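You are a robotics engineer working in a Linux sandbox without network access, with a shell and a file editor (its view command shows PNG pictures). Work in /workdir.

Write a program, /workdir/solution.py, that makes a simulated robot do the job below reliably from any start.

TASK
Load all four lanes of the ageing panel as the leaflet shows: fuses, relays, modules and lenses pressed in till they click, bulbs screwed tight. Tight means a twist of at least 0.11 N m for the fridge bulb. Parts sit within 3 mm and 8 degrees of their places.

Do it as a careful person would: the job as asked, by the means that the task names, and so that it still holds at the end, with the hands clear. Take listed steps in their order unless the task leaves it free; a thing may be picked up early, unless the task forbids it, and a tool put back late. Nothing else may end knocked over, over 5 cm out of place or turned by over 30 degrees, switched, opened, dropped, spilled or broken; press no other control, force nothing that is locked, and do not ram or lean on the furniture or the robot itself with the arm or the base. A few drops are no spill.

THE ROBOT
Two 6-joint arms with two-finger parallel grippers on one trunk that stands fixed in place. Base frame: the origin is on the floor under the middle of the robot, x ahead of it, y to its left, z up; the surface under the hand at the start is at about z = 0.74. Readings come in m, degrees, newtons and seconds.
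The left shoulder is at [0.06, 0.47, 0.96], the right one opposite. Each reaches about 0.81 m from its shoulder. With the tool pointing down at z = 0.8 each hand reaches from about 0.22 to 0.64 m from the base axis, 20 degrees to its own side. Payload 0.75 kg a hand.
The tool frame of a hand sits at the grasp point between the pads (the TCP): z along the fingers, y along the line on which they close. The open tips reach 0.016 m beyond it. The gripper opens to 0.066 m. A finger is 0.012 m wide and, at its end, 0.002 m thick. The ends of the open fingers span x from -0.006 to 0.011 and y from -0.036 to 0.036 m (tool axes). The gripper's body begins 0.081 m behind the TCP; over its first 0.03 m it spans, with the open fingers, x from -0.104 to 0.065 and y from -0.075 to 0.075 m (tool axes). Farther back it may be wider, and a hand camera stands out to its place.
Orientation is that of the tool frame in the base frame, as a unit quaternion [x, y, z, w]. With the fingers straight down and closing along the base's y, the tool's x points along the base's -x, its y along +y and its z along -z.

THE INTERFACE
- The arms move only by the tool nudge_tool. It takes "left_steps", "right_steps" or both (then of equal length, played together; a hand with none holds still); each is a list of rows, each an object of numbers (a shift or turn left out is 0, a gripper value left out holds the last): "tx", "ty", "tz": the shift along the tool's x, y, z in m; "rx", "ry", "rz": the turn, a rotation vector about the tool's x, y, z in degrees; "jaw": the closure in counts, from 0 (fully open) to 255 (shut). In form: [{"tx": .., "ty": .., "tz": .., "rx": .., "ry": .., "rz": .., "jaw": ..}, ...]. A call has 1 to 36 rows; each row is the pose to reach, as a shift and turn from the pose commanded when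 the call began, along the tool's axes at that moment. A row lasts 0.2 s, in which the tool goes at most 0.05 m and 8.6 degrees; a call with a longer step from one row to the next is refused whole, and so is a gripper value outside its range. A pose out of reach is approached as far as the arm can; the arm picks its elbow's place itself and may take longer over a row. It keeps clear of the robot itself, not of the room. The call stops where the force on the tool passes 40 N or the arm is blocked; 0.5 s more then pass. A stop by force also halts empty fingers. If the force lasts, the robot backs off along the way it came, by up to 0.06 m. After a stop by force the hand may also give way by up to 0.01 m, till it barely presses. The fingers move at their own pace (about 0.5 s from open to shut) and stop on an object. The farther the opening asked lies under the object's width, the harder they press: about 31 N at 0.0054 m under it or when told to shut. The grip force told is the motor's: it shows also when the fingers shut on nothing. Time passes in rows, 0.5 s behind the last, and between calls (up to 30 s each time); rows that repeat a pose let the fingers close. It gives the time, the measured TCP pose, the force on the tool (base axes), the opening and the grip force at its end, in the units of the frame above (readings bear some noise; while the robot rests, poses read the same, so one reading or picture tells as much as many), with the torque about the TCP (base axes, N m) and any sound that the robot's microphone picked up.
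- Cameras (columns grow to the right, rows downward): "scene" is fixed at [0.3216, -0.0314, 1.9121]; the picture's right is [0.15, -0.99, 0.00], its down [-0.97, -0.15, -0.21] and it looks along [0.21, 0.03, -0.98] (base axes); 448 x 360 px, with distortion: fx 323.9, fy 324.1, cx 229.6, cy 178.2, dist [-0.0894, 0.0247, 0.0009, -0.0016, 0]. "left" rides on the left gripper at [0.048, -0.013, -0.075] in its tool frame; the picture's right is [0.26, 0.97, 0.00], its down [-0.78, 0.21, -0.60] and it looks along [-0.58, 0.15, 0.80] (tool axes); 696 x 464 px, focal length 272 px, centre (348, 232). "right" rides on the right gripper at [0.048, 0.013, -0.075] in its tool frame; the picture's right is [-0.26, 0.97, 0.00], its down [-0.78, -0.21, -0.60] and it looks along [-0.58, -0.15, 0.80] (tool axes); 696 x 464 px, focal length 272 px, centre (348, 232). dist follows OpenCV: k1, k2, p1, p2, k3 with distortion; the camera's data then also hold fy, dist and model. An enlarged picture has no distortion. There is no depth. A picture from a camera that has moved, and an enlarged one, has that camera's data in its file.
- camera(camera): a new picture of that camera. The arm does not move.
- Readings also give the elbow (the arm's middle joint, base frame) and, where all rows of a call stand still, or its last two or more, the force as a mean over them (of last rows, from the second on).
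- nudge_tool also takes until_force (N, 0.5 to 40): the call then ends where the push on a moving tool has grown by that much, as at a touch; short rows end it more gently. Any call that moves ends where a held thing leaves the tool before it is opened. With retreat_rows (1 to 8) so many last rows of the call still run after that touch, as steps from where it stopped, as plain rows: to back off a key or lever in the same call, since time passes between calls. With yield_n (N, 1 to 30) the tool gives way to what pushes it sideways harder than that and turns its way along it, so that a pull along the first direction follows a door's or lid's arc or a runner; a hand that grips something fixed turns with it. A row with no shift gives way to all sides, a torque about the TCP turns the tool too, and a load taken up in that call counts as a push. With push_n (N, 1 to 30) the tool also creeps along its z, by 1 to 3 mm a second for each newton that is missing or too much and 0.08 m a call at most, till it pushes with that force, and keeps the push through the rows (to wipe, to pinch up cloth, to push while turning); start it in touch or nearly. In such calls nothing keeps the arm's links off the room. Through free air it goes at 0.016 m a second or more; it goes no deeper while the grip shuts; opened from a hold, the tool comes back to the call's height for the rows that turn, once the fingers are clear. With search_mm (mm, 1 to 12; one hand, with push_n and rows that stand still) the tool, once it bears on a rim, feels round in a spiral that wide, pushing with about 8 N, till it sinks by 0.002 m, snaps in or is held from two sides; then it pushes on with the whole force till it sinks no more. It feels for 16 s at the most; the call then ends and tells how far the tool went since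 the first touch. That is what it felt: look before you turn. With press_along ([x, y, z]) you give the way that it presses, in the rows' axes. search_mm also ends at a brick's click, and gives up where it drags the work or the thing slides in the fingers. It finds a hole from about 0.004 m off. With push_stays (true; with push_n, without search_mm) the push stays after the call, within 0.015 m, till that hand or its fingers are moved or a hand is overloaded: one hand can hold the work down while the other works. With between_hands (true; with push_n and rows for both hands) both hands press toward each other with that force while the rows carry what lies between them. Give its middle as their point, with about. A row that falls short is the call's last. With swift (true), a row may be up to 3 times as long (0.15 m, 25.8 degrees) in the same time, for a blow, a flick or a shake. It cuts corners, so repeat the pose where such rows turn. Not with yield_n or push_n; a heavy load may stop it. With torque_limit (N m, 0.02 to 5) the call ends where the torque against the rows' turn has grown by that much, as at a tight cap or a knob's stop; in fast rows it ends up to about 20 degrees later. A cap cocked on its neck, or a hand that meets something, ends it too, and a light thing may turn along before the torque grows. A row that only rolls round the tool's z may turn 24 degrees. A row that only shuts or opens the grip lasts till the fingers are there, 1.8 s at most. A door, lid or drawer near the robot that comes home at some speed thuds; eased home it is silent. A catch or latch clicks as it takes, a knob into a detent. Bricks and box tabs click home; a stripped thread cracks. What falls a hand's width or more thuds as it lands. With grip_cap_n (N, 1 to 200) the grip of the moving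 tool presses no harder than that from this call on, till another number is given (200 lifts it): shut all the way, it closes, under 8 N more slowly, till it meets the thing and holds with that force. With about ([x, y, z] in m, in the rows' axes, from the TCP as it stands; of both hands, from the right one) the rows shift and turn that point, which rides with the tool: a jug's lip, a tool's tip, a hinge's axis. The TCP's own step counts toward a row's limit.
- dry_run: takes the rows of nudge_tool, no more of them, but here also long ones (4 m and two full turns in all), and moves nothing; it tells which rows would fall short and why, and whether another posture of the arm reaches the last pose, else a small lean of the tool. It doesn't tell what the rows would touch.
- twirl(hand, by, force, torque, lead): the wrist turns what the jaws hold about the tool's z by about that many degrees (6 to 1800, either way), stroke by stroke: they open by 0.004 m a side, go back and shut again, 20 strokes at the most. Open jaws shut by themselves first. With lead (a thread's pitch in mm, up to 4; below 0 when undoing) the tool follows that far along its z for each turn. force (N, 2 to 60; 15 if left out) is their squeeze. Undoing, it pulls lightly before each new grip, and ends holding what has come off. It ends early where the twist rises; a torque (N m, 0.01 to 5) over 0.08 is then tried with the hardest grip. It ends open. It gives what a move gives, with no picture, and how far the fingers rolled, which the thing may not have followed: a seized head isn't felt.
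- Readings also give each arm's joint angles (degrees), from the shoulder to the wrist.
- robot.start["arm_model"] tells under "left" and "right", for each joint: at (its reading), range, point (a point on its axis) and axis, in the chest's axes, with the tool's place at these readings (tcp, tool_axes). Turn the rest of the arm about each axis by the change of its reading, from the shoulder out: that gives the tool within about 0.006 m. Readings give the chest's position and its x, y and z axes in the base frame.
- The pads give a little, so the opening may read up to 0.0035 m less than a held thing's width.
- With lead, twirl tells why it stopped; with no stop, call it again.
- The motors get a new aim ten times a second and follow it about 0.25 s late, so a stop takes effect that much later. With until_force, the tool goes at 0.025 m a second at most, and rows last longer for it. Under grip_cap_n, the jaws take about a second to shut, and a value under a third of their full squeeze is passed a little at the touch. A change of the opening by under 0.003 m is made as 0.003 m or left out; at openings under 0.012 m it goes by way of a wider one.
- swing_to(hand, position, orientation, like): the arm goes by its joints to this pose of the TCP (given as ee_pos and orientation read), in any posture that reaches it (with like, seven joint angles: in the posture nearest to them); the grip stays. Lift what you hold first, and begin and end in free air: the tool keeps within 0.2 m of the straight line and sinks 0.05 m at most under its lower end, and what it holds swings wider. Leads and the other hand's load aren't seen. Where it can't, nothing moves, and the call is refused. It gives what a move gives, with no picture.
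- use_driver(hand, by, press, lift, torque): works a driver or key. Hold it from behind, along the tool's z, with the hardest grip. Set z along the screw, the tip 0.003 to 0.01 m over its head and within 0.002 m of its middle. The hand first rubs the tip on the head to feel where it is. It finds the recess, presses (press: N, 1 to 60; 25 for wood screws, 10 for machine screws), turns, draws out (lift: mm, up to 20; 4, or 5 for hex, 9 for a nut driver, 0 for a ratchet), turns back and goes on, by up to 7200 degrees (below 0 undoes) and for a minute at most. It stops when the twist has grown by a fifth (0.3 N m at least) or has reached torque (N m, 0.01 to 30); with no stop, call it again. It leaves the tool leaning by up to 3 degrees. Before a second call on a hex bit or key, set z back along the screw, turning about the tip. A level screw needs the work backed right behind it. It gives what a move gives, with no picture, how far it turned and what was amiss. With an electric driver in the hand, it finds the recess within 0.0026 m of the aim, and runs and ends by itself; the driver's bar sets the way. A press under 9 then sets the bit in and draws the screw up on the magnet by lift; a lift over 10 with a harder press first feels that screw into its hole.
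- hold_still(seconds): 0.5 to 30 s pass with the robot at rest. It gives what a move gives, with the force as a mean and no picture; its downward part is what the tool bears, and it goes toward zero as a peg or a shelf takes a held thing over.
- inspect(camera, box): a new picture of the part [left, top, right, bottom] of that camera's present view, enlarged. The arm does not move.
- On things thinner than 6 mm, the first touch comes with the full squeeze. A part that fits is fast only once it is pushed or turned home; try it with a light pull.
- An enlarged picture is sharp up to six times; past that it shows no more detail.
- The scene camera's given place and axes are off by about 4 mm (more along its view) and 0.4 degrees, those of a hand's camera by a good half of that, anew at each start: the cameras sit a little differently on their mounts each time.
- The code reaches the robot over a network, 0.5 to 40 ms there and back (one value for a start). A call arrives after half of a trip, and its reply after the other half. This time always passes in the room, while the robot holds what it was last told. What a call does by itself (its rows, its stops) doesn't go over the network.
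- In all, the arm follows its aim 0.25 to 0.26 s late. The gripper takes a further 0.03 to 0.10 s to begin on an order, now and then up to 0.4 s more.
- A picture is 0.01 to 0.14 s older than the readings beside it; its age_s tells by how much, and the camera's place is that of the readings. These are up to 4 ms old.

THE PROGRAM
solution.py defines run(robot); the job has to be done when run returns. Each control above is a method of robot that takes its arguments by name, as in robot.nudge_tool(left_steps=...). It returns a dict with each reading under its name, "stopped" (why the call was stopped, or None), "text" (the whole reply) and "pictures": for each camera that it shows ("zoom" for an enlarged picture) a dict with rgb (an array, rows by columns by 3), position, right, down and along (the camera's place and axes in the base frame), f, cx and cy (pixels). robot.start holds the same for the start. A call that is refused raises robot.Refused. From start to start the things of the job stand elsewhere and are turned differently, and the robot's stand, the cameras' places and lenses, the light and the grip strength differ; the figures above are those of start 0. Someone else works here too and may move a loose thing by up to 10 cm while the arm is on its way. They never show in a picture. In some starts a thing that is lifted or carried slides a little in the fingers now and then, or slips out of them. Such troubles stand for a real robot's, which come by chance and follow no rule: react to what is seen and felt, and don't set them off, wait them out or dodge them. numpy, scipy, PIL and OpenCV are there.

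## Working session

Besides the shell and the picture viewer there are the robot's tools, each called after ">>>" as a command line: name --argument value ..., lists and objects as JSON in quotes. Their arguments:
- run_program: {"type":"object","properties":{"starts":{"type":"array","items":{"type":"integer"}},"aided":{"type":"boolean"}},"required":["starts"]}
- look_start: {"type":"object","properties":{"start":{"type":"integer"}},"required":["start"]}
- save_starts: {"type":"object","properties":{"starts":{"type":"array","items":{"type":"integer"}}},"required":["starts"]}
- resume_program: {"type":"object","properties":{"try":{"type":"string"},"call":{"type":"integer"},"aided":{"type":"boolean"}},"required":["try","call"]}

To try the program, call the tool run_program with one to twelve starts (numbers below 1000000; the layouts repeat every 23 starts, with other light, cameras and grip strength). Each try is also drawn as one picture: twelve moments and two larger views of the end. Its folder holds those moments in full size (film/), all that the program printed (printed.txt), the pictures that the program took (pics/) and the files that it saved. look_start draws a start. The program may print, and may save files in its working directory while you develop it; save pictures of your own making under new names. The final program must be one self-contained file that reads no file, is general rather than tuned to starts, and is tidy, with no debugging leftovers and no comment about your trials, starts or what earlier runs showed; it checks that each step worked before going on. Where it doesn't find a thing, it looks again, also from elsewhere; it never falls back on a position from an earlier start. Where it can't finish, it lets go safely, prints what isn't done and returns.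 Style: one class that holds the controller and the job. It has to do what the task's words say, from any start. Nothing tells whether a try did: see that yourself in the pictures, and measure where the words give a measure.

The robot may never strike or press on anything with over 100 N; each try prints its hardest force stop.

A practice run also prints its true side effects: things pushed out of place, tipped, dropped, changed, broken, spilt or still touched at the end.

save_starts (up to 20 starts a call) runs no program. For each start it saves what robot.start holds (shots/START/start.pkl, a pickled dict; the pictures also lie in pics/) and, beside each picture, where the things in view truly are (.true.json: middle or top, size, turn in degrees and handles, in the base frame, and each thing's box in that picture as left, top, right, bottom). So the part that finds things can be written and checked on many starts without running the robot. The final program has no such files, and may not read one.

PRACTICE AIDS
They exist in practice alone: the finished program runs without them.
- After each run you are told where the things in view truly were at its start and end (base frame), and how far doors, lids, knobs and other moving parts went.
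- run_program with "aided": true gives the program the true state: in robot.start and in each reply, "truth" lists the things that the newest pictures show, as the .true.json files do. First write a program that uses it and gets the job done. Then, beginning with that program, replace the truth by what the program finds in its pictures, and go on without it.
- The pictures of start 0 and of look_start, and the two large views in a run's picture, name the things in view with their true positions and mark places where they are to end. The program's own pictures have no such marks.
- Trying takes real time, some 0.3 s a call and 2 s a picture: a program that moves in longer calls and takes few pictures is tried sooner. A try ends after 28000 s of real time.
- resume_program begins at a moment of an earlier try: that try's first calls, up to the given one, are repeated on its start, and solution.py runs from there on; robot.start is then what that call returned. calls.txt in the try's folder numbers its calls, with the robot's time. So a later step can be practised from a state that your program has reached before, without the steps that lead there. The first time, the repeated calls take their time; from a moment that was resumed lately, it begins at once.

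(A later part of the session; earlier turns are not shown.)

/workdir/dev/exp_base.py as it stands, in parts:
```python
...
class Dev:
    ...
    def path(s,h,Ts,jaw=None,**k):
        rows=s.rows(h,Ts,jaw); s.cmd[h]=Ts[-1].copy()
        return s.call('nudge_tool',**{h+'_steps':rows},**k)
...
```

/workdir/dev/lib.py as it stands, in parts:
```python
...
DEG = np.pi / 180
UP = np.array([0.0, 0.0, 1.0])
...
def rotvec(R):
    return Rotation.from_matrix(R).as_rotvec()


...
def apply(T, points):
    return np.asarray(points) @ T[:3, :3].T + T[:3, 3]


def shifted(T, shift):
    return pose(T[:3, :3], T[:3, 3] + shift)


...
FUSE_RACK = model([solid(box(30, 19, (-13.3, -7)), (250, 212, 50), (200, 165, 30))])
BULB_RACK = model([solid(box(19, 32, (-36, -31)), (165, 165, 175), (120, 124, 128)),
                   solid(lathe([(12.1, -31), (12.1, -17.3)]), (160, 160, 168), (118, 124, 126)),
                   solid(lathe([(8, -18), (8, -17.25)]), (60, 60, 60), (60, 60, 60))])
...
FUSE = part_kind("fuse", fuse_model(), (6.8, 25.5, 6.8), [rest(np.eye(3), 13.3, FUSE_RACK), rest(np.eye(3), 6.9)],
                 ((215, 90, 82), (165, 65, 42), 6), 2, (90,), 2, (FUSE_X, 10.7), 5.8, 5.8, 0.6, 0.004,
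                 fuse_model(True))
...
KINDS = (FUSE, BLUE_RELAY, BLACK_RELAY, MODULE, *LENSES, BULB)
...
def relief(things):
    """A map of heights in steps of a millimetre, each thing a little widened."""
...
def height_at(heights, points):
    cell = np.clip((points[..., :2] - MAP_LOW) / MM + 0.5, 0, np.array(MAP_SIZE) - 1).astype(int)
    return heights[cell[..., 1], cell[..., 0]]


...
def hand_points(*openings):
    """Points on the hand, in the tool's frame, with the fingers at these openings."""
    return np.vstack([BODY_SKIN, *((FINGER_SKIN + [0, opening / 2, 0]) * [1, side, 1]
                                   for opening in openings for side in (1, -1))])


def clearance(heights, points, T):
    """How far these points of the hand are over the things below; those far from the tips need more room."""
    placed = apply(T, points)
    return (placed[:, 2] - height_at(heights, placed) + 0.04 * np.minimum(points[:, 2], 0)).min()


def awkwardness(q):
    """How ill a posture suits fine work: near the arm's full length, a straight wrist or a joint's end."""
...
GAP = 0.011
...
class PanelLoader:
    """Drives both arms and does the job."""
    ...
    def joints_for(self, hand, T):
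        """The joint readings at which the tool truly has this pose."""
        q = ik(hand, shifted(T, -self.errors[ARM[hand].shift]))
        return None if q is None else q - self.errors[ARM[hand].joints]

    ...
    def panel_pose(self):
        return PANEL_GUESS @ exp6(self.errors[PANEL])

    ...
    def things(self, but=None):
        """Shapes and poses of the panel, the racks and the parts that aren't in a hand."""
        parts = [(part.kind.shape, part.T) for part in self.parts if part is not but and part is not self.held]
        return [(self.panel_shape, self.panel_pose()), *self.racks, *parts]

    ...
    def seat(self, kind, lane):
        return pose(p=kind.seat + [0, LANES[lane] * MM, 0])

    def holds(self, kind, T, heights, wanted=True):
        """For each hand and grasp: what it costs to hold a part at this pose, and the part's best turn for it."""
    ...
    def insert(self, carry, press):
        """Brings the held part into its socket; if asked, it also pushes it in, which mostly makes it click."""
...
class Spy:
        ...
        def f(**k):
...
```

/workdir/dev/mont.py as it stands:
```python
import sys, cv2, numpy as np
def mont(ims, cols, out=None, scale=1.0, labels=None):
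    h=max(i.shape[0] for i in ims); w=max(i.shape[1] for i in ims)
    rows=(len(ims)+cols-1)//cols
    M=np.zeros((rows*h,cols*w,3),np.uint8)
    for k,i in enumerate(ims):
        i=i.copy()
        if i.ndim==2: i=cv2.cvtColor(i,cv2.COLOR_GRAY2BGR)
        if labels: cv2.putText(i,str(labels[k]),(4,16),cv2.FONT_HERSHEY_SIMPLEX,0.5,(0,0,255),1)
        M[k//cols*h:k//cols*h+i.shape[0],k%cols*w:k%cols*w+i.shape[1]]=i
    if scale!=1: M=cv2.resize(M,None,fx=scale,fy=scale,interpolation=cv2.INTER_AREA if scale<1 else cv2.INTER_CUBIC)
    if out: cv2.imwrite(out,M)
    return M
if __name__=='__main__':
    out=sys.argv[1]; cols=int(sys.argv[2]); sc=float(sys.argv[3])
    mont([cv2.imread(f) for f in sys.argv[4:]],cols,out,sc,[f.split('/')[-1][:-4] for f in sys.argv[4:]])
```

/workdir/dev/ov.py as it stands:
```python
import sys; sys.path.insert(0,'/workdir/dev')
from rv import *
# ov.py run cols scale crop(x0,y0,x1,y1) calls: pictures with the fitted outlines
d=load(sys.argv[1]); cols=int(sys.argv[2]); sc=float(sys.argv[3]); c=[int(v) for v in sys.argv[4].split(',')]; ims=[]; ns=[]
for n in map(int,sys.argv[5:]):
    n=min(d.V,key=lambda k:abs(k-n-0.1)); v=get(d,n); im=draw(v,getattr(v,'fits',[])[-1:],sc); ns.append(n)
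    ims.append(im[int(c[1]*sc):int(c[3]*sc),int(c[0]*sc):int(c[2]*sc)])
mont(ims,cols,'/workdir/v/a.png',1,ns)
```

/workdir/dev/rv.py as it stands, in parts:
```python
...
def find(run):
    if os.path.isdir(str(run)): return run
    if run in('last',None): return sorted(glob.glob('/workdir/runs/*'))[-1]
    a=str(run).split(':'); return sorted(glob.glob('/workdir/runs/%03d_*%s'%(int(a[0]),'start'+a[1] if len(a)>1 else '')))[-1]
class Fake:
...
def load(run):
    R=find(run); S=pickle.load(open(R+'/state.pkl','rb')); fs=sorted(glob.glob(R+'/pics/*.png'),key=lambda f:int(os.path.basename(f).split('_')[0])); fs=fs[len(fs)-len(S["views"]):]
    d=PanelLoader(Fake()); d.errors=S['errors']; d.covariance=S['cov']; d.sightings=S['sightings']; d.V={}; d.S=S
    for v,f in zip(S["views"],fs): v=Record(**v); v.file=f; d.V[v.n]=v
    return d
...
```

```bash
cd /workdir; for s in 6 7 11 13; do echo "--- $s"; python3 dev/brief.py 41:$s 0 999 600 | sed 's/ c[0-9.]* / /'; done
```

```text
--- 6
== fuse 3
  #27 l 10/40>0 -90/40: f(0.88,0.84) [-0.0 0.6 6.5]
  #64 r 90/40>3 90/40: f(0.94,0.95) [0.1 0.7 5.6] [0.0 -1.4 5.8] [0.1 -0.3 5.7] p12:3.0 {0.1 -0.1 3.0|-3 -0} [0.1 1.6 5.9] [0.1 1.0 5.8] SNAP p12:6.3 H(0.95|0.1 -0.2 -0.2|0 -1 0)
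== fuse 2
  #114 l 11/40>0 -90/40: f(0.91,0.88) [0.0 -0.6 6.5]
  #136 r 90/41>2 90/40: f(0.96,0.95) [-0.1 0.1 6.0] SNAP p12:6.0 H(0.96|-0.0 -0.1 0.1|0 0 0)
== fuse 1
  #157 l 11/40>0 -90/40: f(0.91,0.86) [0.0 -1.1 6.2]
  #179 r 90/41>1 90/40: f(0.96,0.93) [-0.2 -1.7 6.3] p12:4.2 h(0.94|-0,0,0|-5,0,-0) {-0.2 -2.1 2.7|-6 -0} [-0.1 -0.1 6.8] SNAP p12:7.2 H(0.96|-0.0 0.0 -0.1|0 -2 0)
== fuse 0
  #213 l 11/35>0 -90/35: f(0.90,0.84) [0.0 -0.9 6.2] SNAP p12:6.4 H(0.90|0.1 -0.4 -0.3|-1 -1 0)
== blue relay 3
  #234 l -94/15>None -90/15: f(0.88,0.70) f(0.98,0.81)
  #250 r 91/20>3 90/20: f(0.97,0.86) [0.0 0.6 6.2] p12:3.4 {0.1 0.8 2.5|1 -0} SNAP p20:2.8 H(0.98|-0.6 -0.3 0.8|-3 3 1)
== black relay 2
  #273 r 82/30>2 90/30: f(0.92,0.79) [0.6 -0.5 7.8] p12:2.3 h(0.93|-0,-1,1|-8,1,0) {-0.1 -1.8 6.9|-8 1} [0.3 0.6 6.1] p12:3.9 {-0.1 0.3 2.3|-2 1} SNAP p20:3.7 H(0.94|0.1 1.4 -1.2|2 1 2)
== black relay 1
  #309 l -60/15>None -0/15: f(0.83,0.79) f(0.89,0.76)
  #327 r 91/35>1 -0/35: f(0.95,0.77) [-0.4 0.5 7.1] p12:3.2 {1.0 0.4 3.7|1 -2} SNAP p20:3.3 H(0.93|-0.4 0.2 0.9|5 3 -1)
== blue relay 0
  #350 l -120/15>None -90/15: f(0.93,0.69) f(0.97,0.78)
  #365 l 0/50>0 -0/50: f(0.94,0.68) [0.0 -0.5 8.8] p12:6.1 {1.3 0.1 2.7|-2 -1} SNAP p20:2.8 H(0.89|-0.7 0.5 1.4|-7 1 0)
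--- 7
== fuse 3
  #27 l 8/40>0 -90/40: f(0.97,0.90) [0.0 -0.7 6.1]
  #66 r 90/40>3 90/40: f(0.94,0.93) [0.1 1.3 6.1] [0.2 1.9 6.0] p12:6.1 {0.2 2.2 0.5|3 -1} SNAP POP h(0.91|-0,-3,1|2,-0,0) [-0.7 -8.5 6.0] [0.1 0.7 6.0] SNAP p12:6.5 H(0.94|0.1 -0.1 -0.0|0 -0 0)
== fuse 2
  #117 l 9/40>0 -89/40: f(0.92,0.89) [0.0 -0.8 6.1]
  #137 r 90/40>2 91/40: f(0.96,0.94) [-0.1 0.0 6.1] SNAP p12:6.0 H(0.92|0.1 0.1 -0.4|0 -1 0)
== fuse 1
  #157 none
== fuse 0
  #161 l 8/35>0 -89/35: f(0.94,0.89) [-0.0 -1.4 6.3] [-0.0 -0.7 6.0] SNAP p12:6.3 H(0.94|0.2 -0.1 -0.0|-0 -1 0)
== blue relay 3
  #206 l -116/15>None -90/15: f(0.96,0.69) f(0.98,0.82)
  #220 r 90/20>3 91/20: f(0.95,0.81) [0.5 -1.6 7.9] [0.3 0.8 6.9] p12:4.1 {0.0 0.5 3.4|1 -1} SNAP p20:3.9 H(0.99|-0.8 -0.1 0.2|0 0 1)
== black relay 2
  #252 r 72/45>2 91/45: f(0.84,0.66) [0.3 0.8 7.0] p12:2.9 {0.2 0.7 4.5|-1 -2} p20:4.4 h(0.94|-1,-2,2|6,0,0) {-0.5 -1.6 1.9|3 -2} H(0.92|-1.1 -0.5 1.4|4 0 1) p12:1.3 p19:1.6 p24:1.6 H(0.95|-0.8 -0.2 0.7|6 -0 1) p12:0.6 p19:0.8 p24:1.0 H(0.95|-1.0 -0.4 0.8|6 0 0) p12:0.8 SNAP p19:1.1 H(0.93|-0.9 -0.5 0.7|6 1 1)
== black relay 1
  #311 l -66/15>None -0/15: f(0.82,0.75) f(0.92,0.87)
  #329 r 91/35>1 1/35: f(0.92,0.74) h(0.95|-0,0,-3|-0,3,1) [0.6 0.2 7.4] p12:3.8 {1.0 0.2 3.8|1 -1} SNAP p20:3.9 H(0.87|-0.7 0.2 0.8|5 1 -2)
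== blue relay 0
  #356 l -120/50>0 -89/50: f(0.87,0.68) [-0.0 0.9 8.6] p12:2.0 h(0.90|0,-0,-0|5,0,1) {0.3 0.7 7.0|7 -1} p20:3.7 h(0.89|-0,2,3|-3,-1,-0) {0.1 -1.3 6.4|5 -4} H(0.92|-0.1 -1.0 3.7|16 -1 1) p12:6.2 p19:6.9 p24:7.2 H(0.86|0.6 -0.6 0.8|8 0 -0) p12:6.5 p19:6.9 p24:7.3 H(0.68|-1.3 -0.2 4.0|5 -1 0) p12:4.9 p19:5.4 p24:5.8 H(0.70|-0.9 -0.1 3.3|-6 -1 2) TROUBLE home
  #411 l 3/50>0 1/50: f(0.79,0.41) TROUBLE carry
  #424 l 2/35>0 1/40: f(0.86,0.81) TROUBLE carry
  #433 l -3/33>None -0/10: f(0.93,0.79) TROUBLE carry
  #444 l -80/31>None -90/10: f(0.79,0.51) h(0.80|1,-10,-7|-12,2,0) f(0.94,0.60)
  #459 l 3/45>0 1/45: f(0.87,0.46) REACH REACH TROUBLE carry NOTE ABORT carry
--- 11
== fuse 3
  #27 l -3/40>0 -90/40: f(0.91,0.87) [-0.0 -0.4 6.3]
  #63 r 90/40>3 90/40: f(0.95,0.93) [0.1 1.4 6.3] [0.3 3.9 5.8] [0.1 3.1 6.0] [0.1 2.7 5.8] [0.1 1.9 6.0] p12:4.5 h(0.86|0,0,1|7,-0,-1) {0.1 3.0 2.3|6 -1} h(0.93|-0,-0,0|5,-0,1) [0.2 1.1 6.4] SNAP p12:6.7 H(0.94|0.0 0.1 0.2|0 -1 0)
== fuse 2
  #129 l -4/40>0 -90/40: f(0.94,0.90) [0.1 -0.9 6.2]
  #153 r 90/40>2 90/40: f(0.93,0.92) [-0.0 0.1 6.3] SNAP p12:6.1 H(0.93|-0.1 -0.6 -0.1|0 -2 0)
== fuse 1
  #174 l -4/40>0 -90/40: f(0.93,0.87) [0.0 -0.4 6.5]
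  #197 r 90/40>1 90/40: f(0.98,0.96) [-0.1 1.7 6.3] p12:3.5 h(0.91|-0,-0,1|5,-0,-0) {-0.0 1.7 3.4|4 -1} [-0.1 -0.2 6.5] [-0.1 -0.0 6.4] SNAP p12:6.3 H(0.94|-0.1 -0.4 -0.1|1 -2 0)
== fuse 0
  #236 l -4/30>0 -90/30: f(0.97,0.93) [0.0 0.6 6.4] [0.1 -1.2 6.7] [0.2 -1.4 6.5] [0.2 -0.2 6.5] SNAP p12:6.7 H(0.91|0.1 -0.1 -0.2|-1 -3 -0)
== blue relay 3
  #279 l -96/15>None -90/15: f(0.94,0.80) f(0.98,0.81)
  #294 r 92/20>3 90/20: f(0.87,0.61) [0.2 0.7 6.7] p12:5.0 {0.1 1.2 1.8|3 -1} SNAP p20:1.4 H(0.98|-0.2 -0.2 0.9|-3 -1 0)
== black relay 2
  #317 l -69/15>None -90/15: f(0.84,0.67) f(0.88,0.77)
  #335 r -1/25>2 0/25: f(0.91,0.86) [-1.4 1.0 7.2] p12:3.2 h(0.93|0,0,-0|1,-5,1) {0.3 1.4 3.9|2 -2} SNAP p20:3.5 H(0.93|1.5 -0.5 -1.6|3 3 0)
== black relay 1
  #358 r 59/40>1 90/40: f(0.91,0.57) h(0.90|-0,-1,1|-5,-1,0) [0.5 1.0 7.5] p12:3.6 {0.7 1.3 3.7|-0 -1} p20:2.0 {0.7 1.3 2.0|-2 -2} H(0.93|-0.1 0.6 2.1|0 -2 1) p12:2.2 SNAP p19:3.2 H(0.93|0.5 -0.1 0.5|4 -0 -0)
== blue relay 0
  #396 l 31/45>0 0/45: f(0.94,0.72) [1.0 0.0 7.7] p12:4.3 {1.4 0.3 3.8|-1 2} SNAP p20:3.5 H(0.93|0.8 1.1 0.3|-5 1 0)
--- 13
== fuse 3
  #27 l -5/40>0 -90/40: f(0.89,0.83) [0.1 1.1 6.4] [0.1 -0.8 6.5]
  #74 r 90/40>3 90/40: f(0.95,0.95) [-0.0 -1.4 6.3] [0.1 -0.1 6.1] p12:2.5 {0.1 -0.4 4.3|-1 -1} p20:3.0 {0.2 -0.2 2.1|-5 -2} h(0.85|0,1,-1|-12,-0,-0) [0.1 -0.2 7.1] TROUBLE carry h(0.98|1,-2,-5|-12,-1,-1) [0.5 0.5 6.3]
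  #132 r 90/36>3 90/35: f(0.93,0.94) [0.1 -0.9 5.9] p12:3.0 {0.1 -1.0 3.6|-3 -0} p20:1.7 {0.2 -1.2 2.3|-6 -0} [0.1 1.0 5.9] [0.2 1.2 6.0] [0.2 1.0 5.8] [0.2 0.9 5.9] SNAP p12:6.5 H(0.94|0.1 -0.2 -0.1|0 -0 0)
== fuse 2
  #185 l -5/40>0 -90/40: f(0.87,0.83) [-0.1 -1.0 6.7]
  #206 r 90/40>2 90/40: f(0.97,0.96) [-0.1 0.7 5.9] [-0.1 0.1 5.4] SNAP p12:5.7 H(0.94|0.1 -0.7 0.0|0 -0 0)
== fuse 1
  #231 l -5/30>0 -90/30: f(0.91,0.88) [0.1 -1.4 5.8]
  #251 r 90/40>1 90/40: f(0.96,0.95) h(0.92|-0,-3,1|-0,0,1) [-0.1 -1.0 6.3] p12:4.1 {-0.0 -0.8 2.7|-4 -1} [-0.2 1.1 6.2] [-0.3 0.3 6.3] SNAP p12:6.3 H(0.93|0.0 0.6 0.1|0 -1 0)
== fuse 0
  #295 l -5/30>0 -90/30: f(0.95,0.90) [0.0 -1.0 6.2] p12:2.6 {0.3 -2.4 3.6|-1 -0} SNAP p20:5.2 H(0.86|0.1 -0.8 -0.2|-1 0 -0)
== blue relay 3
  #322 l -91/15>None -90/15: f(0.85,0.71) f(0.95,0.81)
  #336 r 90/20>3 90/20: f(0.96,0.82) [0.1 0.8 6.1] p12:2.8 {0.1 0.6 3.4|0 -1} SNAP p20:3.7 H(0.99|-0.9 -0.6 1.1|0 1 1)
== black relay 2
  #362 l -101/15>None -90/15: f(0.73,0.58) h(0.89|0,2,5|2,-2,1) f(0.90,0.76)
  #378 r 0/20>2 0/20: f(0.91,0.86) [-0.1 1.1 7.0] p12:1.4 {0.2 0.5 6.1|-1 -1} p20:5.1 {0.1 1.4 1.4|1 -2} H(0.99|0.0 0.8 0.3|3 -0 1) p12:0.5 SNAP p19:1.9 H(0.98|0.6 0.4 -1.9|2 -1 1)
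== black relay 1
  #411 r 65/40>1 90/40: f(0.89,0.54) [0.4 -0.9 8.7] p12:5.3 {0.2 0.8 3.8|1 -2} p20:3.1 h(0.87|-1,-3,1|1,1,1) {-1.1 -2.3 1.6|1 -2} SNAP H(0.96|-1.3 -0.1 0.9|2 -1 0)
== blue relay 0
  #436 l -110/15>None -90/15: f(0.80,0.74) f(0.94,0.79)
  #453 l 1/50>0 0/50: f(0.91,0.71) h(0.93|3,1,-0|-0,3,-1) [-1.6 -1.2 8.6] [-0.5 0.2 8.6] p12:5.8 {0.8 0.6 2.5|-2 3} p20:2.1 {1.2 0.5 0.9|-3 2} H(0.93|1.2 1.4 1.3|-2 -4 2) p12:0.8 SNAP p19:2.1 H(0.87|-1.8 -0.4 1.4|-3 -3 1)
```

```bash
cd /workdir; awk '/===== blue relay 0/{p=1} p' runs/041_start7/dev.txt | grep -v "  al \|sight" | sed -n '8,200p' | cut -c1-200 | sed 's/  */ /g' | head -75; python3 - <<'E'
import sys; sys.path.insert(0,'/workdir/dev')
from rv import *
d=load('41:7'); print([n for n in d.V if n>365])
E
```

```text
 held blue relay 0.92 0.73 [ 0.24 -0.72 0.46 -0.38 0.83 1.26] at [365.8 212.8 758.2] [([0.371, 0.213, 0.758], -119.0, 0)]
 #364 nu l 3 t 555.0 p 380.3 222.4 785.7 F 5 -1 -6 M 0.07 -0.11 0.17 w 20.9 29.4 
 #365 nu l 28 t 561.3 p 564.6 18.7 828.5 F -11 7 3 M 0.11 0.08 -0.16 w 20.9 29.2 
 held blue relay 0.96 0.66 [-0.03 -0.14 -0.1 0.07 0.07 -0.38] at [557.3 8.2 808.5] [([0.562, 0.008, 0.808], -91.0, 1)]
 #367 nu l 5 t 563.2 p 565.6 17.8 816.5 F -2 2 1 M 0.09 0.09 -0.16 w 20.9 28.6 
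 held blue relay 0.94 0.69 [-0.56 0.44 0.09 0.83 -1.32 -0.36] at [557.8 7.6 796.7] [([0.564, 0.007, 0.796], -91.0, 1)]
 #369 nu l 2 t 564.6 p 566.0 17.2 817.3 F 0 0 0 M 0.06 -0.02 -0.07 w 20.9 29.1 
 #370 nu l 5 t 566.1 p 565.3 18.4 810.7 F -11 7 8 M -0.01 -0.01 0.16 w 20.9 28.6 
 held blue relay 0.96 0.60 [-0.04 0.05 0.2 0.49 0.21 -0.19] at [557.3 8.2 791.1] [([0.563, 0.007, 0.791], -91.0, 0)]
 off [-0.04 0.95 8.58 1.18 -0.56 -0.04]
 #372 nu l 6 t 568.3 p 565.8 16.1 808.8 F 2 -2 20 M 0.02 0.24 -0.09 w 21.0 29.1 
 pressed 12 [ 0.8 -2.1 -2.04 0.55 -1.12 -0.46]
 held blue relay 0.90 0.56 [ 0.05 -0.12 -0.18 5.29 0.33 0.84] at [558.2 5.9 788.9] [([0.563, 0.005, 0.79], -91.0, 5)]
 after [ 0.35 0.7 6.98 7.08 -1.32 0.23]
 #374 nu l 6 t 570.4 p 564.5 12.3 805.4 F 6 -8 24 M -0.18 0.25 0.11 w 21.0 29.1 
 pressed 20 [-0.74 -3.22 -3.69 1.57 -2.06 -0.91]
 held blue relay 0.89 0.57 [-0.13 2.44 2.79 -3.43 -0.51 -0.1 ] at [557.2 5.1 788. ] [([0.562, 0.003, 0.787], -90.0, 16)]
 after [ 0.08 -1.32 6.4 5.22 -3.98 -0.71]
 #376 nu l 3 t 572.0 p 563.8 11.6 808.8 F -12 6 2 M -0.09 -0.09 0.18 w 21.0 29.2 
 #377 nu l 1 t 572.7 p 564.3 11.8 807.4 F 3 -1 0 M 0.05 0.05 -0.08 w 33.0 0.0 
 #378 nu l 6 t 574.5 p 564.0 13.2 843.2 F 11 -7 -4 M -0.03 0.0 0.09 w 33.0 0.1 
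 home blue relay 0.92 0.82 [-0.1 -0.99 3.7 15.61 -0.59 1.4 ] at [557.3 6.1 786.5] [([0.563, 0.002, 0.786], -90.0, 19)]
 #380 nu l 1 t 575.9 p 563.4 13.4 844.0 F 0 -1 -3 M -0.04 -0.09 0.14 w 3.9 0.0 
 #381 nu l 4 t 577.2 p 564.8 12.3 833.4 F -11 7 3 M 0.1 0.13 -0.16 w 3.9 0.0 
 #382 nu l 2 t 578.2 p 565.0 12.4 832.4 F -4 4 2 M 0.02 0.18 -0.13 w 3.9 0.1 
 #383 nu l 2 t 579.1 p 565.2 11.4 830.6 F 6 -4 0 M 0.06 0.03 -0.05 w 3.9 0.0 
 #384 nu l 5 t 580.6 p 562.2 8.7 827.7 F -11 6 5 M -0.06 -0.16 0.1 w 3.9 0.0 
 #385 nu l 6 t 582.4 p 549.4 -4.5 821.6 F -7 1 9 M 0.28 -0.17 0.23 w 3.9 0.2 
 pressed 12 [-12.56 -12.52 -6.17 1.19 -0.98 -2.36]
 #386 nu l 6 t 584.1 p 548.9 -4.6 820.9 F -2 -4 22 M -0.41 -0.18 0.14 w 4.4 0.8 
 pressed 19 [-12.71 -12.38 -6.89 1.87 -2.09 -2.84]
 #387 nu l 6 t 585.9 p 548.5 -4.3 820.6 F -8 -2 28 M -0.48 -0.37 0.24 w 4.8 2.9 
 pressed 24 [-12.91 -11.95 -7.19 2.25 -2.79 -3.43]
 #388 nu l 3 t 587.0 p 549.2 -2.9 822.5 F 7 -6 0 M 0.02 0.1 -0.15 w 3.9 0.1 
 #389 nu l 5 t 588.5 p 563.7 11.7 845.4 F 3 -1 -4 M 0.02 -0.18 0.13 w 3.9 0.0 
 #390 nu l 1 t 589.5 p 564.0 10.8 847.9 F 9 -6 -5 M 0.02 -0.12 0.16 w 39.9 0.0 
 home blue relay 0.86 0.78 [ 0.58 -0.61 0.85 7.88 0.21 -0.06] at [558. 6.5 783.5] [([0.563, 0.005, 0.786], -90.0, 23)]
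 #392 nu l 1 t 590.9 p 563.1 10.8 850.7 F -2 1 -4 M -0.12 -0.1 0.13 w 3.9 0.2 
 #393 nu l 6 t 592.6 p 563.5 11.4 829.0 F -12 7 3 M 0.07 0.04 -0.1 w 3.9 0.0 
 #394 nu l 2 t 593.6 p 563.8 10.5 828.4 F -5 4 3 M -0.02 0.17 -0.16 w 3.9 0.0 
 #395 nu l 5 t 595.1 p 561.4 7.6 827.2 F -6 2 6 M 0.04 0.09 -0.16 w 3.9 0.1 
 #396 nu l 6 t 596.9 p 549.7 -2.8 820.8 F -4 -1 13 M -0.29 -0.18 0.15 w 4.2 0.7 
 pressed 12 [-11.46 -9.66 -6.47 1.42 -0.98 -2.1 ]
 #397 nu l 6 t 598.6 p 549.7 -2.9 820.4 F 2 -6 22 M -0.35 -0.05 0.02 w 4.3 1.7 
 pressed 19 [-11.21 -9.57 -6.9 1.9 -1.72 -2.57]
 #398 nu l 6 t 600.3 p 549.3 -3.5 820.0 F 12 -14 25 M -0.34 0.04 -0.06 w 4.5 1.8 
 pressed 24 [-11.37 -10.04 -7.31 2.23 -2.52 -3.19]
 #399 nu l 3 t 601.5 p 549.8 -5.2 826.4 F -12 8 2 M -0.12 -0.09 0.12 w 3.9 0.0 
 #400 nu l 5 t 603.0 p 562.7 11.8 842.1 F 16 -9 -4 M 0.09 0.1 -0.14 w 3.9 0.0 
 #401 nu l 1 t 603.9 p 561.7 12.4 842.6 F -4 1 -4 M -0.12 -0.06 0.13 w 39.8 0.0 
 home blue relay 0.68 0.57 [-1.26 -0.23 4.02 4.9 -1.46 0.48] at [556.3 7.1 786.5] [([0.563, 0.0, 0.784], -90.0, 68)]
 #403 nu l 1 t 605.6 p 562.2 11.9 844.0 F 8 -5 -2 M 0.13 0.11 -0.15 w 3.7 0.0 
 #404 nu l 4 t 606.9 p 563.3 11.6 835.1 F 1 0 2 M 0.14 0.07 -0.14 w 3.7 0.1 
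 #405 nu l 5 t 608.5 p 560.5 13.6 822.3 F -13 8 1 M -0.09 -0.1 0.13 w 3.7 0.1 
 #406 nu l 6 t 610.2 p 561.3 15.1 817.4 F -2 1 16 M -0.14 0.02 0.09 w 3.4 0.1 
 pressed 12 [ 1.17 1.9 -4.94 1.1 -1.13 -0.3 ]
 #407 nu l 6 t 612.0 p 560.9 16.5 817.0 F -12 7 24 M -0.26 -0.06 0.22 w 3.4 0.0 
 pressed 19 [ 1.07 3.9 -5.44 2.41 -1.74 -0.96]
 #408 nu l 6 t 613.8 p 561.2 14.6 816.6 F 8 -6 29 M -0.3 0.12 0.02 w 3.4 0.1 
 pressed 24 [ 1.45 1.88 -5.84 2.14 -2.05 -1.1 ]
 #409 nu l 3 t 614.9 p 561.7 13.9 822.0 F -12 7 1 M -0.09 -0.1 0.14 w 3.7 0.1 
 #410 nu l 5 t 616.5 p 561.2 13.2 842.9 F 8 -5 -5 M 0.03 -0.21 0.11 w 3.7 0.1 
 #411 nu l 1 t 617.4 p 560.9 13.3 845.1 F 15 -9 -4 M 0.12 0.09 -0.13 w 39.7 0.1 
 home blue relay 0.70 0.50 [-0.93 -0.12 3.28 -5.75 -0.61 2.28] at [556.6 7. 785.8] [([0.563, 0.001, 0.784], -91.0, 68)]
 TROUBLE home
 TRUTH [('banded fuse', [0.521, 0.005, 0.775], -90.0, 12), ('banded fuse', [0.521, -0.136, 0.775], -90.0, 11), ('banded fuse', [0.521, -0.205, 0.775], -90.0, 12), ('blue relay', [0.563, 0.001, 0.784
PLAN blue relay left cost 7.5 from [0.557 0.007 0.786] yaw 3 lean 50 q [54, 61, 54, -57, 44, 94] to 0 [0.558 0.008 0.782] yaw 1 lean 50 q [54, 63, 50, -55, 47, 85]
 #414 nu l 23 t 623.3 p 546.0 7.5 833.4 F 1 -2 2 M 0.11 0.07 0.17 w 39.7 0.0 
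 find blue relay 0.79 0.41 [ 0.39 -6.7 -5.28 -17.11 1.44 -1.26] at [557. 0.3 780.5] [([0.563, 0.001, 0.784], -91.0, 68)]
 #416 nu l 4 t 625.6 p 548.0 21.6 834.5 F 9 -9 -5 M 0.11 0.04 0.18 w 39.7 0.0 
 #417 nu l 9 t 627.9 p 548.2 5.6 798.0 F -4 7 3 M -0.14 0.08 -0.1 w 39.7 0.1 
 #418 nu l 2 t 628.9 p 548.5 5.2 797.1 F -1 1 3 M 0.09 0.01 0.22 w 39.7 0.0 
 #419 nu l 2 t 629.8 p 546.2 3.2 793.1 F -6 8 4 M -0.08 0.01 -0.06 w 39.7 0.1 
 #420 nu l 2 t 630.7 p 546.9 4.6 793.5 F -2 4 2 M -0.16 0.04 -0.16 w 39.5 0.0 
 #421 nu l 1 {'grip_cap_n': 200} t 631.7 p 547.2 4.0 794.3 F -1 1 2 M 0.02 -0.06 0.0 w 34.9 29.2 
[366, 368, 371, 373, 375, 379, 391, 402, 412, 413, 415, 422, 426, 431, 435, 442, 446, 451, 454, 460, 462, 468]
```

```bash
cd /workdir; awk '/TROUBLE home/{p=1} p' runs/041_start7/dev.txt | grep "find\|held\|PLAN\|grip_cap" | cut -c1-200 | sed 's/  */ /g'; python3 dev/ov.py 41:7 4 1.0 150,40,550,340 379 391 402 415 426 435 446 451 454 460 462 468
```

```text
PLAN blue relay left cost 7.5 from [0.557 0.007 0.786] yaw 3 lean 50 q [54, 61, 54, -57, 44, 94] to 0 [0.558 0.008 0.782] yaw 1 lean 50 q [54, 63, 50, -55, 47, 85]
 find blue relay 0.79 0.41 [ 0.39 -6.7 -5.28 -17.11 1.44 -1.26] at [557. 0.3 780.5] [([0.563, 0.001, 0.784], -91.0, 68)]
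 #421 nu l 1 {'grip_cap_n': 200} t 631.7 p 547.2 4.0 794.3 F -1 1 2 M 0.02 -0.06 0.0 w 34.9 29.2 
PLAN blue relay left cost 11.6 from [0.557 0. 0.78 ] yaw 2 lean 35 q [48, 55, 63, -38, 24, 87] to 0 [0.558 0.008 0.782] yaw 1 lean 40 q [52, 65, 40, -37, 53, 68]
 find blue relay 0.86 0.81 [ -4.99 1.01 6.5 0.54 -26.03 6.46] at [552. 1.3 787. ] [([0.563, 0.002, 0.783], -90.0, 70)]
 #430 nu l 1 {'grip_cap_n': 200} t 643.4 p 538.0 8.3 794.2 F -2 3 2 M -0.01 -0.05 0.01 w 35.1 28.5 
PLAN blue relay left cost 18.5 from [0.552 0.001 0.787] yaw -3 lean 33 q [47, 53, 65, -28, 22, 73] to None [0.35 0. 0.758] yaw -0 lean 10 q [61, 50, 67, -9, 57, 64]
 find blue relay 0.93 0.79 [-1.74 1.48 1.74 0.74 1.77 1.81] at [550.2 2.7 788.7] [([0.563, 0.002, 0.783], -90.0, 70)]
PLAN blue relay left cost 18.2 from [0.55 0.003 0.789] yaw -80 lean 31 q [42, 52, 65, 15, 22, -57] to None [0.35 0. 0.758] yaw -90 lean 10 q [56, 47, 72, 9, 51, -39]
 find blue relay 0.79 0.51 [ 9.98 -7.61 -5.16 -11.13 7.25 -12.41] at [560.2 -4.9 783.6] [([0.563, -0.002, 0.784], -90.0, 65)]
 #450 nu l 1 {'grip_cap_n': 200} t 671.2 p 561.1 4.3 803.0 F -2 3 3 M 0.07 0.26 0.03 w 22.8 28.9 
 held blue relay 0.65 0.34 [-0.19 1.49 0.8 -2.73 -0.38 -1.78] at [557.4 -3.4 783.7] [([0.561, -0.002, 0.786], -75.0, 64)]
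 held blue relay 0.80 0.33 [ 0.62 -9.68 -7.48 -12.21 1.84 0.46] at [350.1 -9.4 761.8] [([0.354, -0.001, 0.771], -110.0, 85)]
 find blue relay 0.94 0.60 [ 4.25 10.72 -8.68 -0. 0. 3.17] at [352.6 13.5 749.3] [([0.357, 0.015, 0.754], 4.0, 90)]
PLAN blue relay left cost 6.7 from [0.353 0.013 0.749] yaw 3 lean 45 q [73, 49, 84, -58, 51, 115] to 0 [0.558 0.008 0.782] yaw 1 lean 45 q [53, 64, 46, -46, 49, 76]
 find blue relay 0.87 0.46 [ -6.47 -0.48 5.29 3.68 -34.79 1.28] at [346.1 13. 754.6] [([0.357, 0.015, 0.754], 4.0, 90)]Traceback (most recent call last):
  File "/workdir/dev/ov.py", line 6, in <module>
    n=min(d.V,key=lambda k:abs(k-n-0.1)); v=get(d,n); im=draw(v,getattr(v,'fits',[])[-1:],sc); ns.append(n)
                                            ~~~^^^^^
  File "/workdir/dev/rv.py", line 18, in get
    if final: v.T=d.camera_pose(v)[0]
                  ~~~~~~~~~~~~~^^^
  File "/workdir/dev/lib.py", line 797, in camera_pose
    arm = ARM[view.camera]
          ~~~^^^^^^^^^^^^^
KeyError: 'extra'
```

View /workdir/v/a.png

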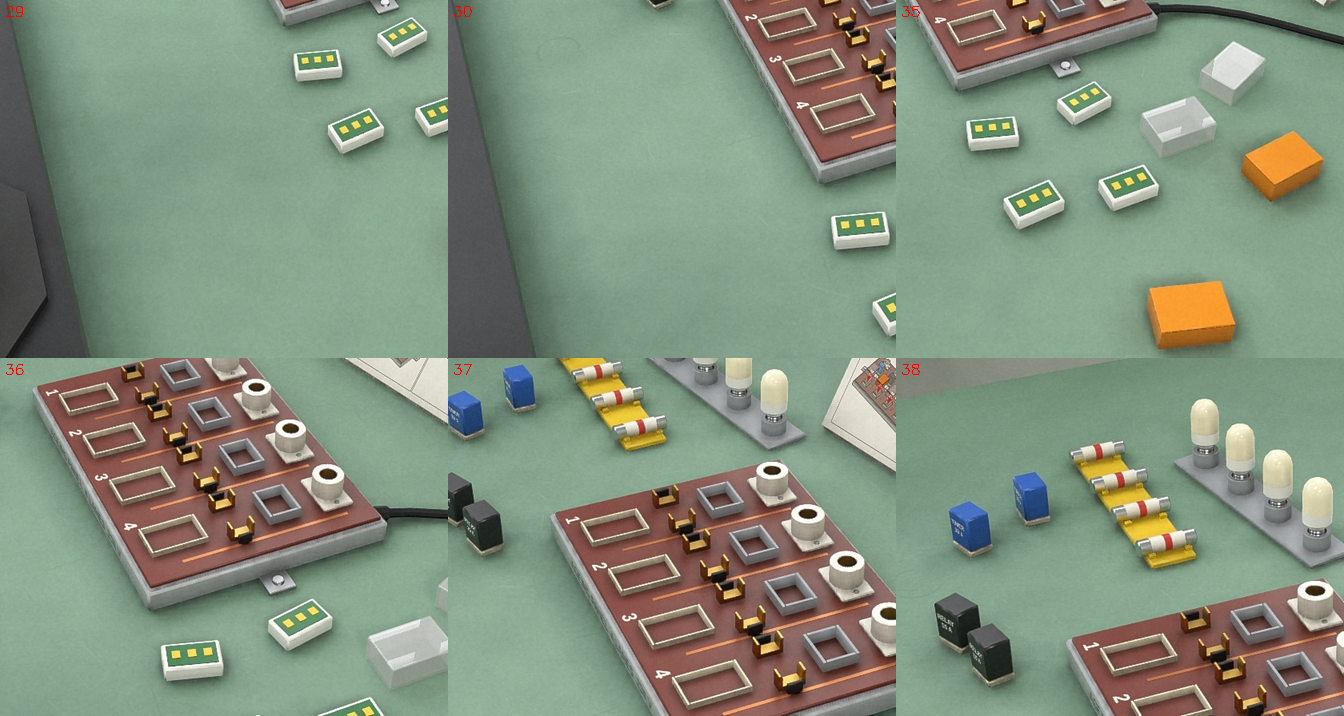

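```bash
cd /workdir; python3 dev/ov.py 41:7 4 1.0 150,40,550,340 375 379 391 402 415 426 435 446 451 454 460 462
```

```text
(no output)
```

View /workdir/v/a.png

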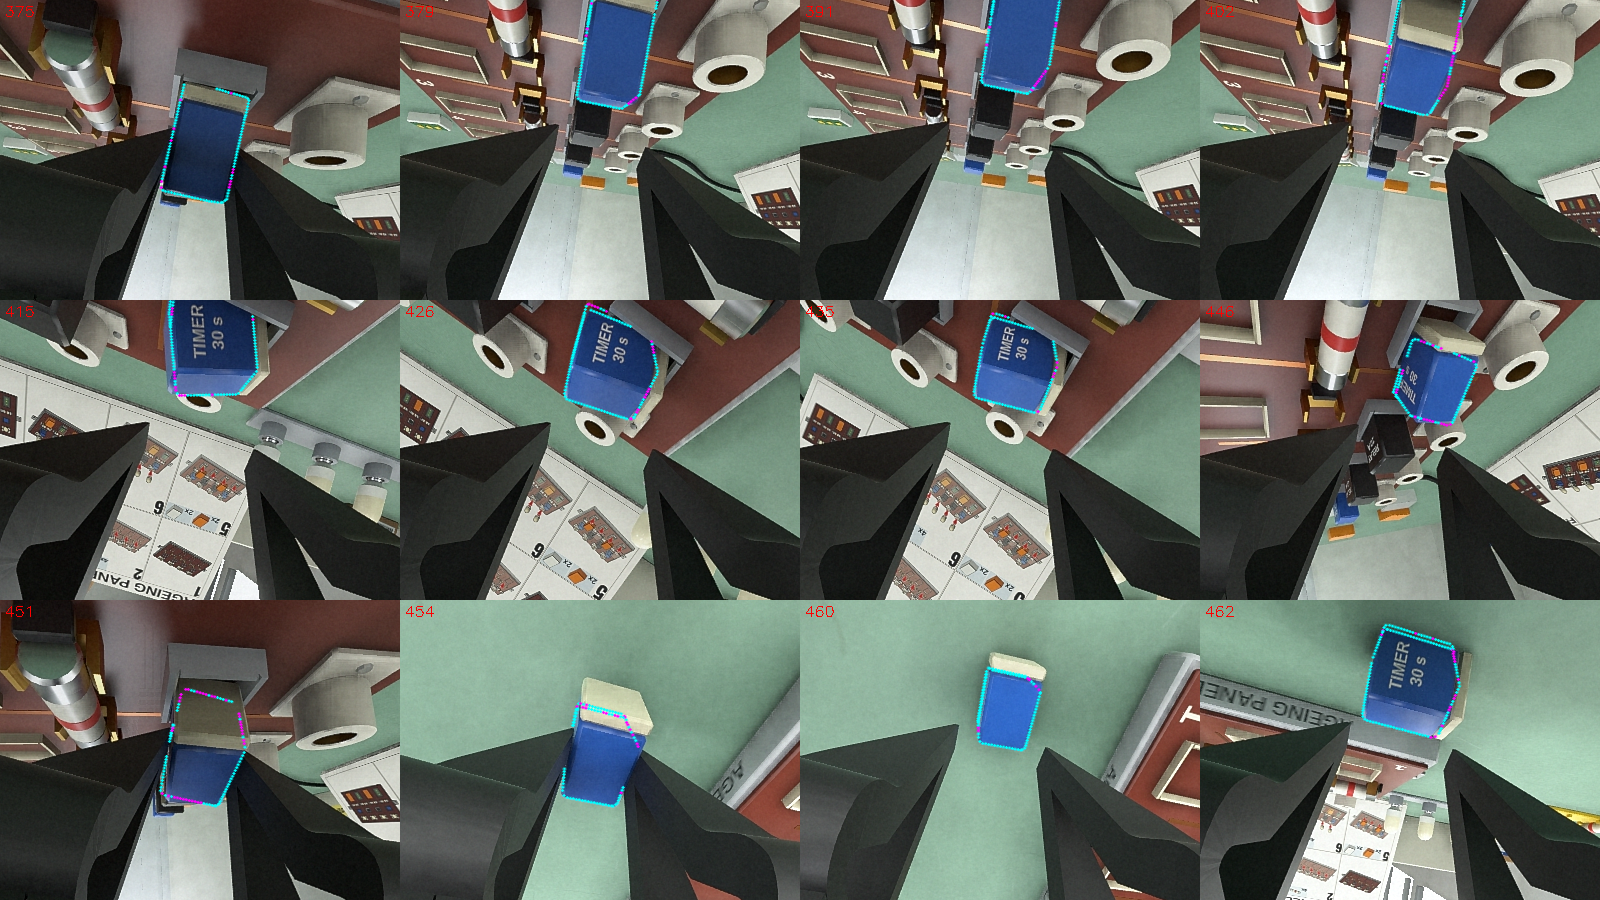

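```bash
cd /workdir; ls runs/041_start7/*.pkl; cat >> dev/rv.py <<'E'
E
cat > dev/st.py <<'E'
import sys; sys.path.insert(0,'/workdir/dev')
from rv import *
def state(run,n=None):
    R=find(run); fs=sorted(glob.glob(R+'/state_*.pkl')); f=fs[0] if n is None else min(fs,key=lambda f:abs(int(f[-8:-4])-n))
    S=pickle.load(open(f,'rb')); d=PanelLoader(Fake()); d.errors=S['errors']; d.covariance=S['cov']; d.sightings=S['sightings']; d.note=lambda *a:None
    for p in S['parts']: p=Record(**p); p.kind=KINDS[p.kind]; d.parts.append(p)
    d.racks=[(BULB_RACK if b else FUSE_RACK,T) for b,T in S['racks']]
    return d
E
python3 - <<'E'
import sys; sys.path.insert(0,'/workdir/dev')
from st import *
d=state('41:7',158)
for p in d.parts:
    if p.kind is FUSE and not p.home:
        H=relief(d.things(but=p))
        for name,T in (('start',p.T),('l0',shifted(d.panel_pose()@d.seat(FUSE,0),FUSE.perch*UP)),('l1',d.panel_pose()@d.seat(FUSE,1))):
            h=d.holds(FUSE,T,H); print(name,T[:3,3],[[(int(g*5-180),round(float(h.cost[k,g]),1)) for g in np.flatnonzero(np.isfinite(h.cost[k]))] for k in (0,1)])
        for g in range(42,47):
            at=d.panel_pose()@d.seat(FUSE,1)@FUSE.grasps[g]; w=FUSE.widths[g]
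            a0=shifted(d.panel_pose()@d.seat(FUSE,0),FUSE.perch*UP)@FUSE.grasps[g]
            print(g*5-180,[(round(clearance(H,hand_points(w,w+GAP),a)*1e3,1),round(awkwardness(d.joints_for('right',a)),1)) for a in (at,a0)])
        break
E
```

```text
runs/041_start7/state.pkl
runs/041_start7/state_0045.pkl
runs/041_start7/state_0118.pkl
runs/041_start7/state_0158.pkl
runs/041_start7/state_0179.pkl
runs/041_start7/state_0207.pkl
runs/041_start7/state_0253.pkl
runs/041_start7/state_0312.pkl
runs/041_start7/state_0357.pkl
start [0.545 0.267 0.753] [[], []]
l0 [0.515 0.008 0.781] [[(-35, 4.6), (-30, 5.0), (-25, 6.2), (25, 5.1), (30, 3.1), (35, 2.2), (40, 1.8), (45, 1.8), (50, 2.1), (55, 2.5), (60, 3.2)], [(-35, 5.7), (-30, 6.9), (30, 5.4), (35, 3.5), (40, 2.6), (45, 2.3), (50, 2.4), (55, 2.7)]]
l1 [ 0.516 -0.062  0.775] [[], [(-35, 3.6), (-30, 3.2), (-25, 3.0), (-20, 3.2), (-15, 3.9), (-10, 5.5), (10, 5.4), (15, 3.0), (20, 1.7), (25, 1.1), (30, 0.9), (35, 1.0), (40, 1.4), (45, 2.1)]]
30 [(np.float64(6.0), 0.1), (np.float64(11.8), 4.5)]
35 [(np.float64(3.7), 0.0), (np.float64(9.5), 2.5)]
40 [(np.float64(2.6), 0.0), (np.float64(8.4), 1.4)]
45 [(np.float64(1.4), 0.0), (np.float64(7.2), 0.7)]
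50 [(np.float64(-0.3), 0.0), (np.float64(5.5), 0.4)]
```

```bash
cd /workdir; python3 - <<'E'
import sys; sys.path.insert(0,'/workdir/dev')
from st import *
d=state('41:7',158)
for p in d.parts:
    if p.kind is FUSE: print(p.T[:3,3],(rotvec(p.T[:3,:3])/DEG).round(),p.socket)
    if p.kind is FUSE and not p.home:
        H=relief(d.things(but=p))
        for g in range(38,47):
          for t in FUSE.turns:
            at=p.T@t@FUSE.grasps[g]; w=FUSE.widths[g]; P=hand_points(w,w+GAP); Q=apply(at,P); c=Q[:,2]-height_at(H,Q)+0.04*np.minimum(P[:,2],0)
            if at[0,2]>0: print('  ',g*5-180,round(c.min()*1e3,1),(P[c.argmin()]*1e3).round(),Q[c.argmin()],round(awkwardness(d.joints_for('left',at)),1))
print([(r is FUSE_RACK,T[:3,3].round(3).tolist()) for r,T in d.racks])
E
```

```text
[ 0.517 -0.203  0.775] [ 0. -0.  1.] 3
[0.545 0.267 0.753] [  0.  -0. -82.] None
   10 -12.7 [ 9. 13. 16.] [0.539 0.279 0.75 ] 0.0
   15 -13.0 [ 9. 13. 16.] [0.54 0.28 0.75] 0.0
   20 -13.3 [ 9. 13. 16.] [0.54  0.28  0.749] 0.0
   25 -13.5 [ 9. 13. 16.] [0.541 0.28  0.749] 0.0
   30 -13.7 [ 9. 13. 16.] [0.542 0.28  0.749] 0.0
   35 -13.8 [ 9. 13. 16.] [0.542 0.28  0.749] 0.1
   40 -13.9 [ 9. 13. 16.] [0.543 0.28  0.749] 0.1
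   45 -13.9 [ 9. 13. 16.] [0.543 0.28  0.749] 0.5
   50 -13.9 [ 9. 13. 16.] [0.544 0.28  0.749] 1.1
[0.537 0.325 0.753] [  0.  -0. -82.] None
   10 -12.7 [  9. -13.  16.] [0.534 0.312 0.75 ] 0.0
   15 -13.0 [  9. -13.  16.] [0.535 0.312 0.75 ] 0.0
   20 -13.3 [  9. -13.  16.] [0.535 0.312 0.749] 0.0
   25 -13.5 [  9. -13.  16.] [0.536 0.313 0.749] 0.2
   30 -13.7 [  9. -13.  16.] [0.536 0.313 0.749] 0.7
   35 -13.8 [  9. -13.  16.] [0.537 0.313 0.749] 0.9
   40 -13.9 [  9. -13.  16.] [0.538 0.313 0.749] 0.9
   45 -13.9 [  9. -13.  16.] [0.538 0.313 0.749] 1.4
   50 -13.9 [  9. -13.  16.] [0.539 0.313 0.749] 2.4
[ 0.517 -0.133  0.775] [ 0. -1.  1.] 2
[(False, [0.684, 0.207, 0.776]), (False, [0.68, 0.265, 0.776]), (False, [0.687, 0.149, 0.776]), (False, [0.691, 0.091, 0.776]), (True, [0.562, 0.153, 0.753]), (True, [0.545, 0.267, 0.753]), (True, [0.537, 0.325, 0.753]), (True, [0.554, 0.213, 0.753])]
```

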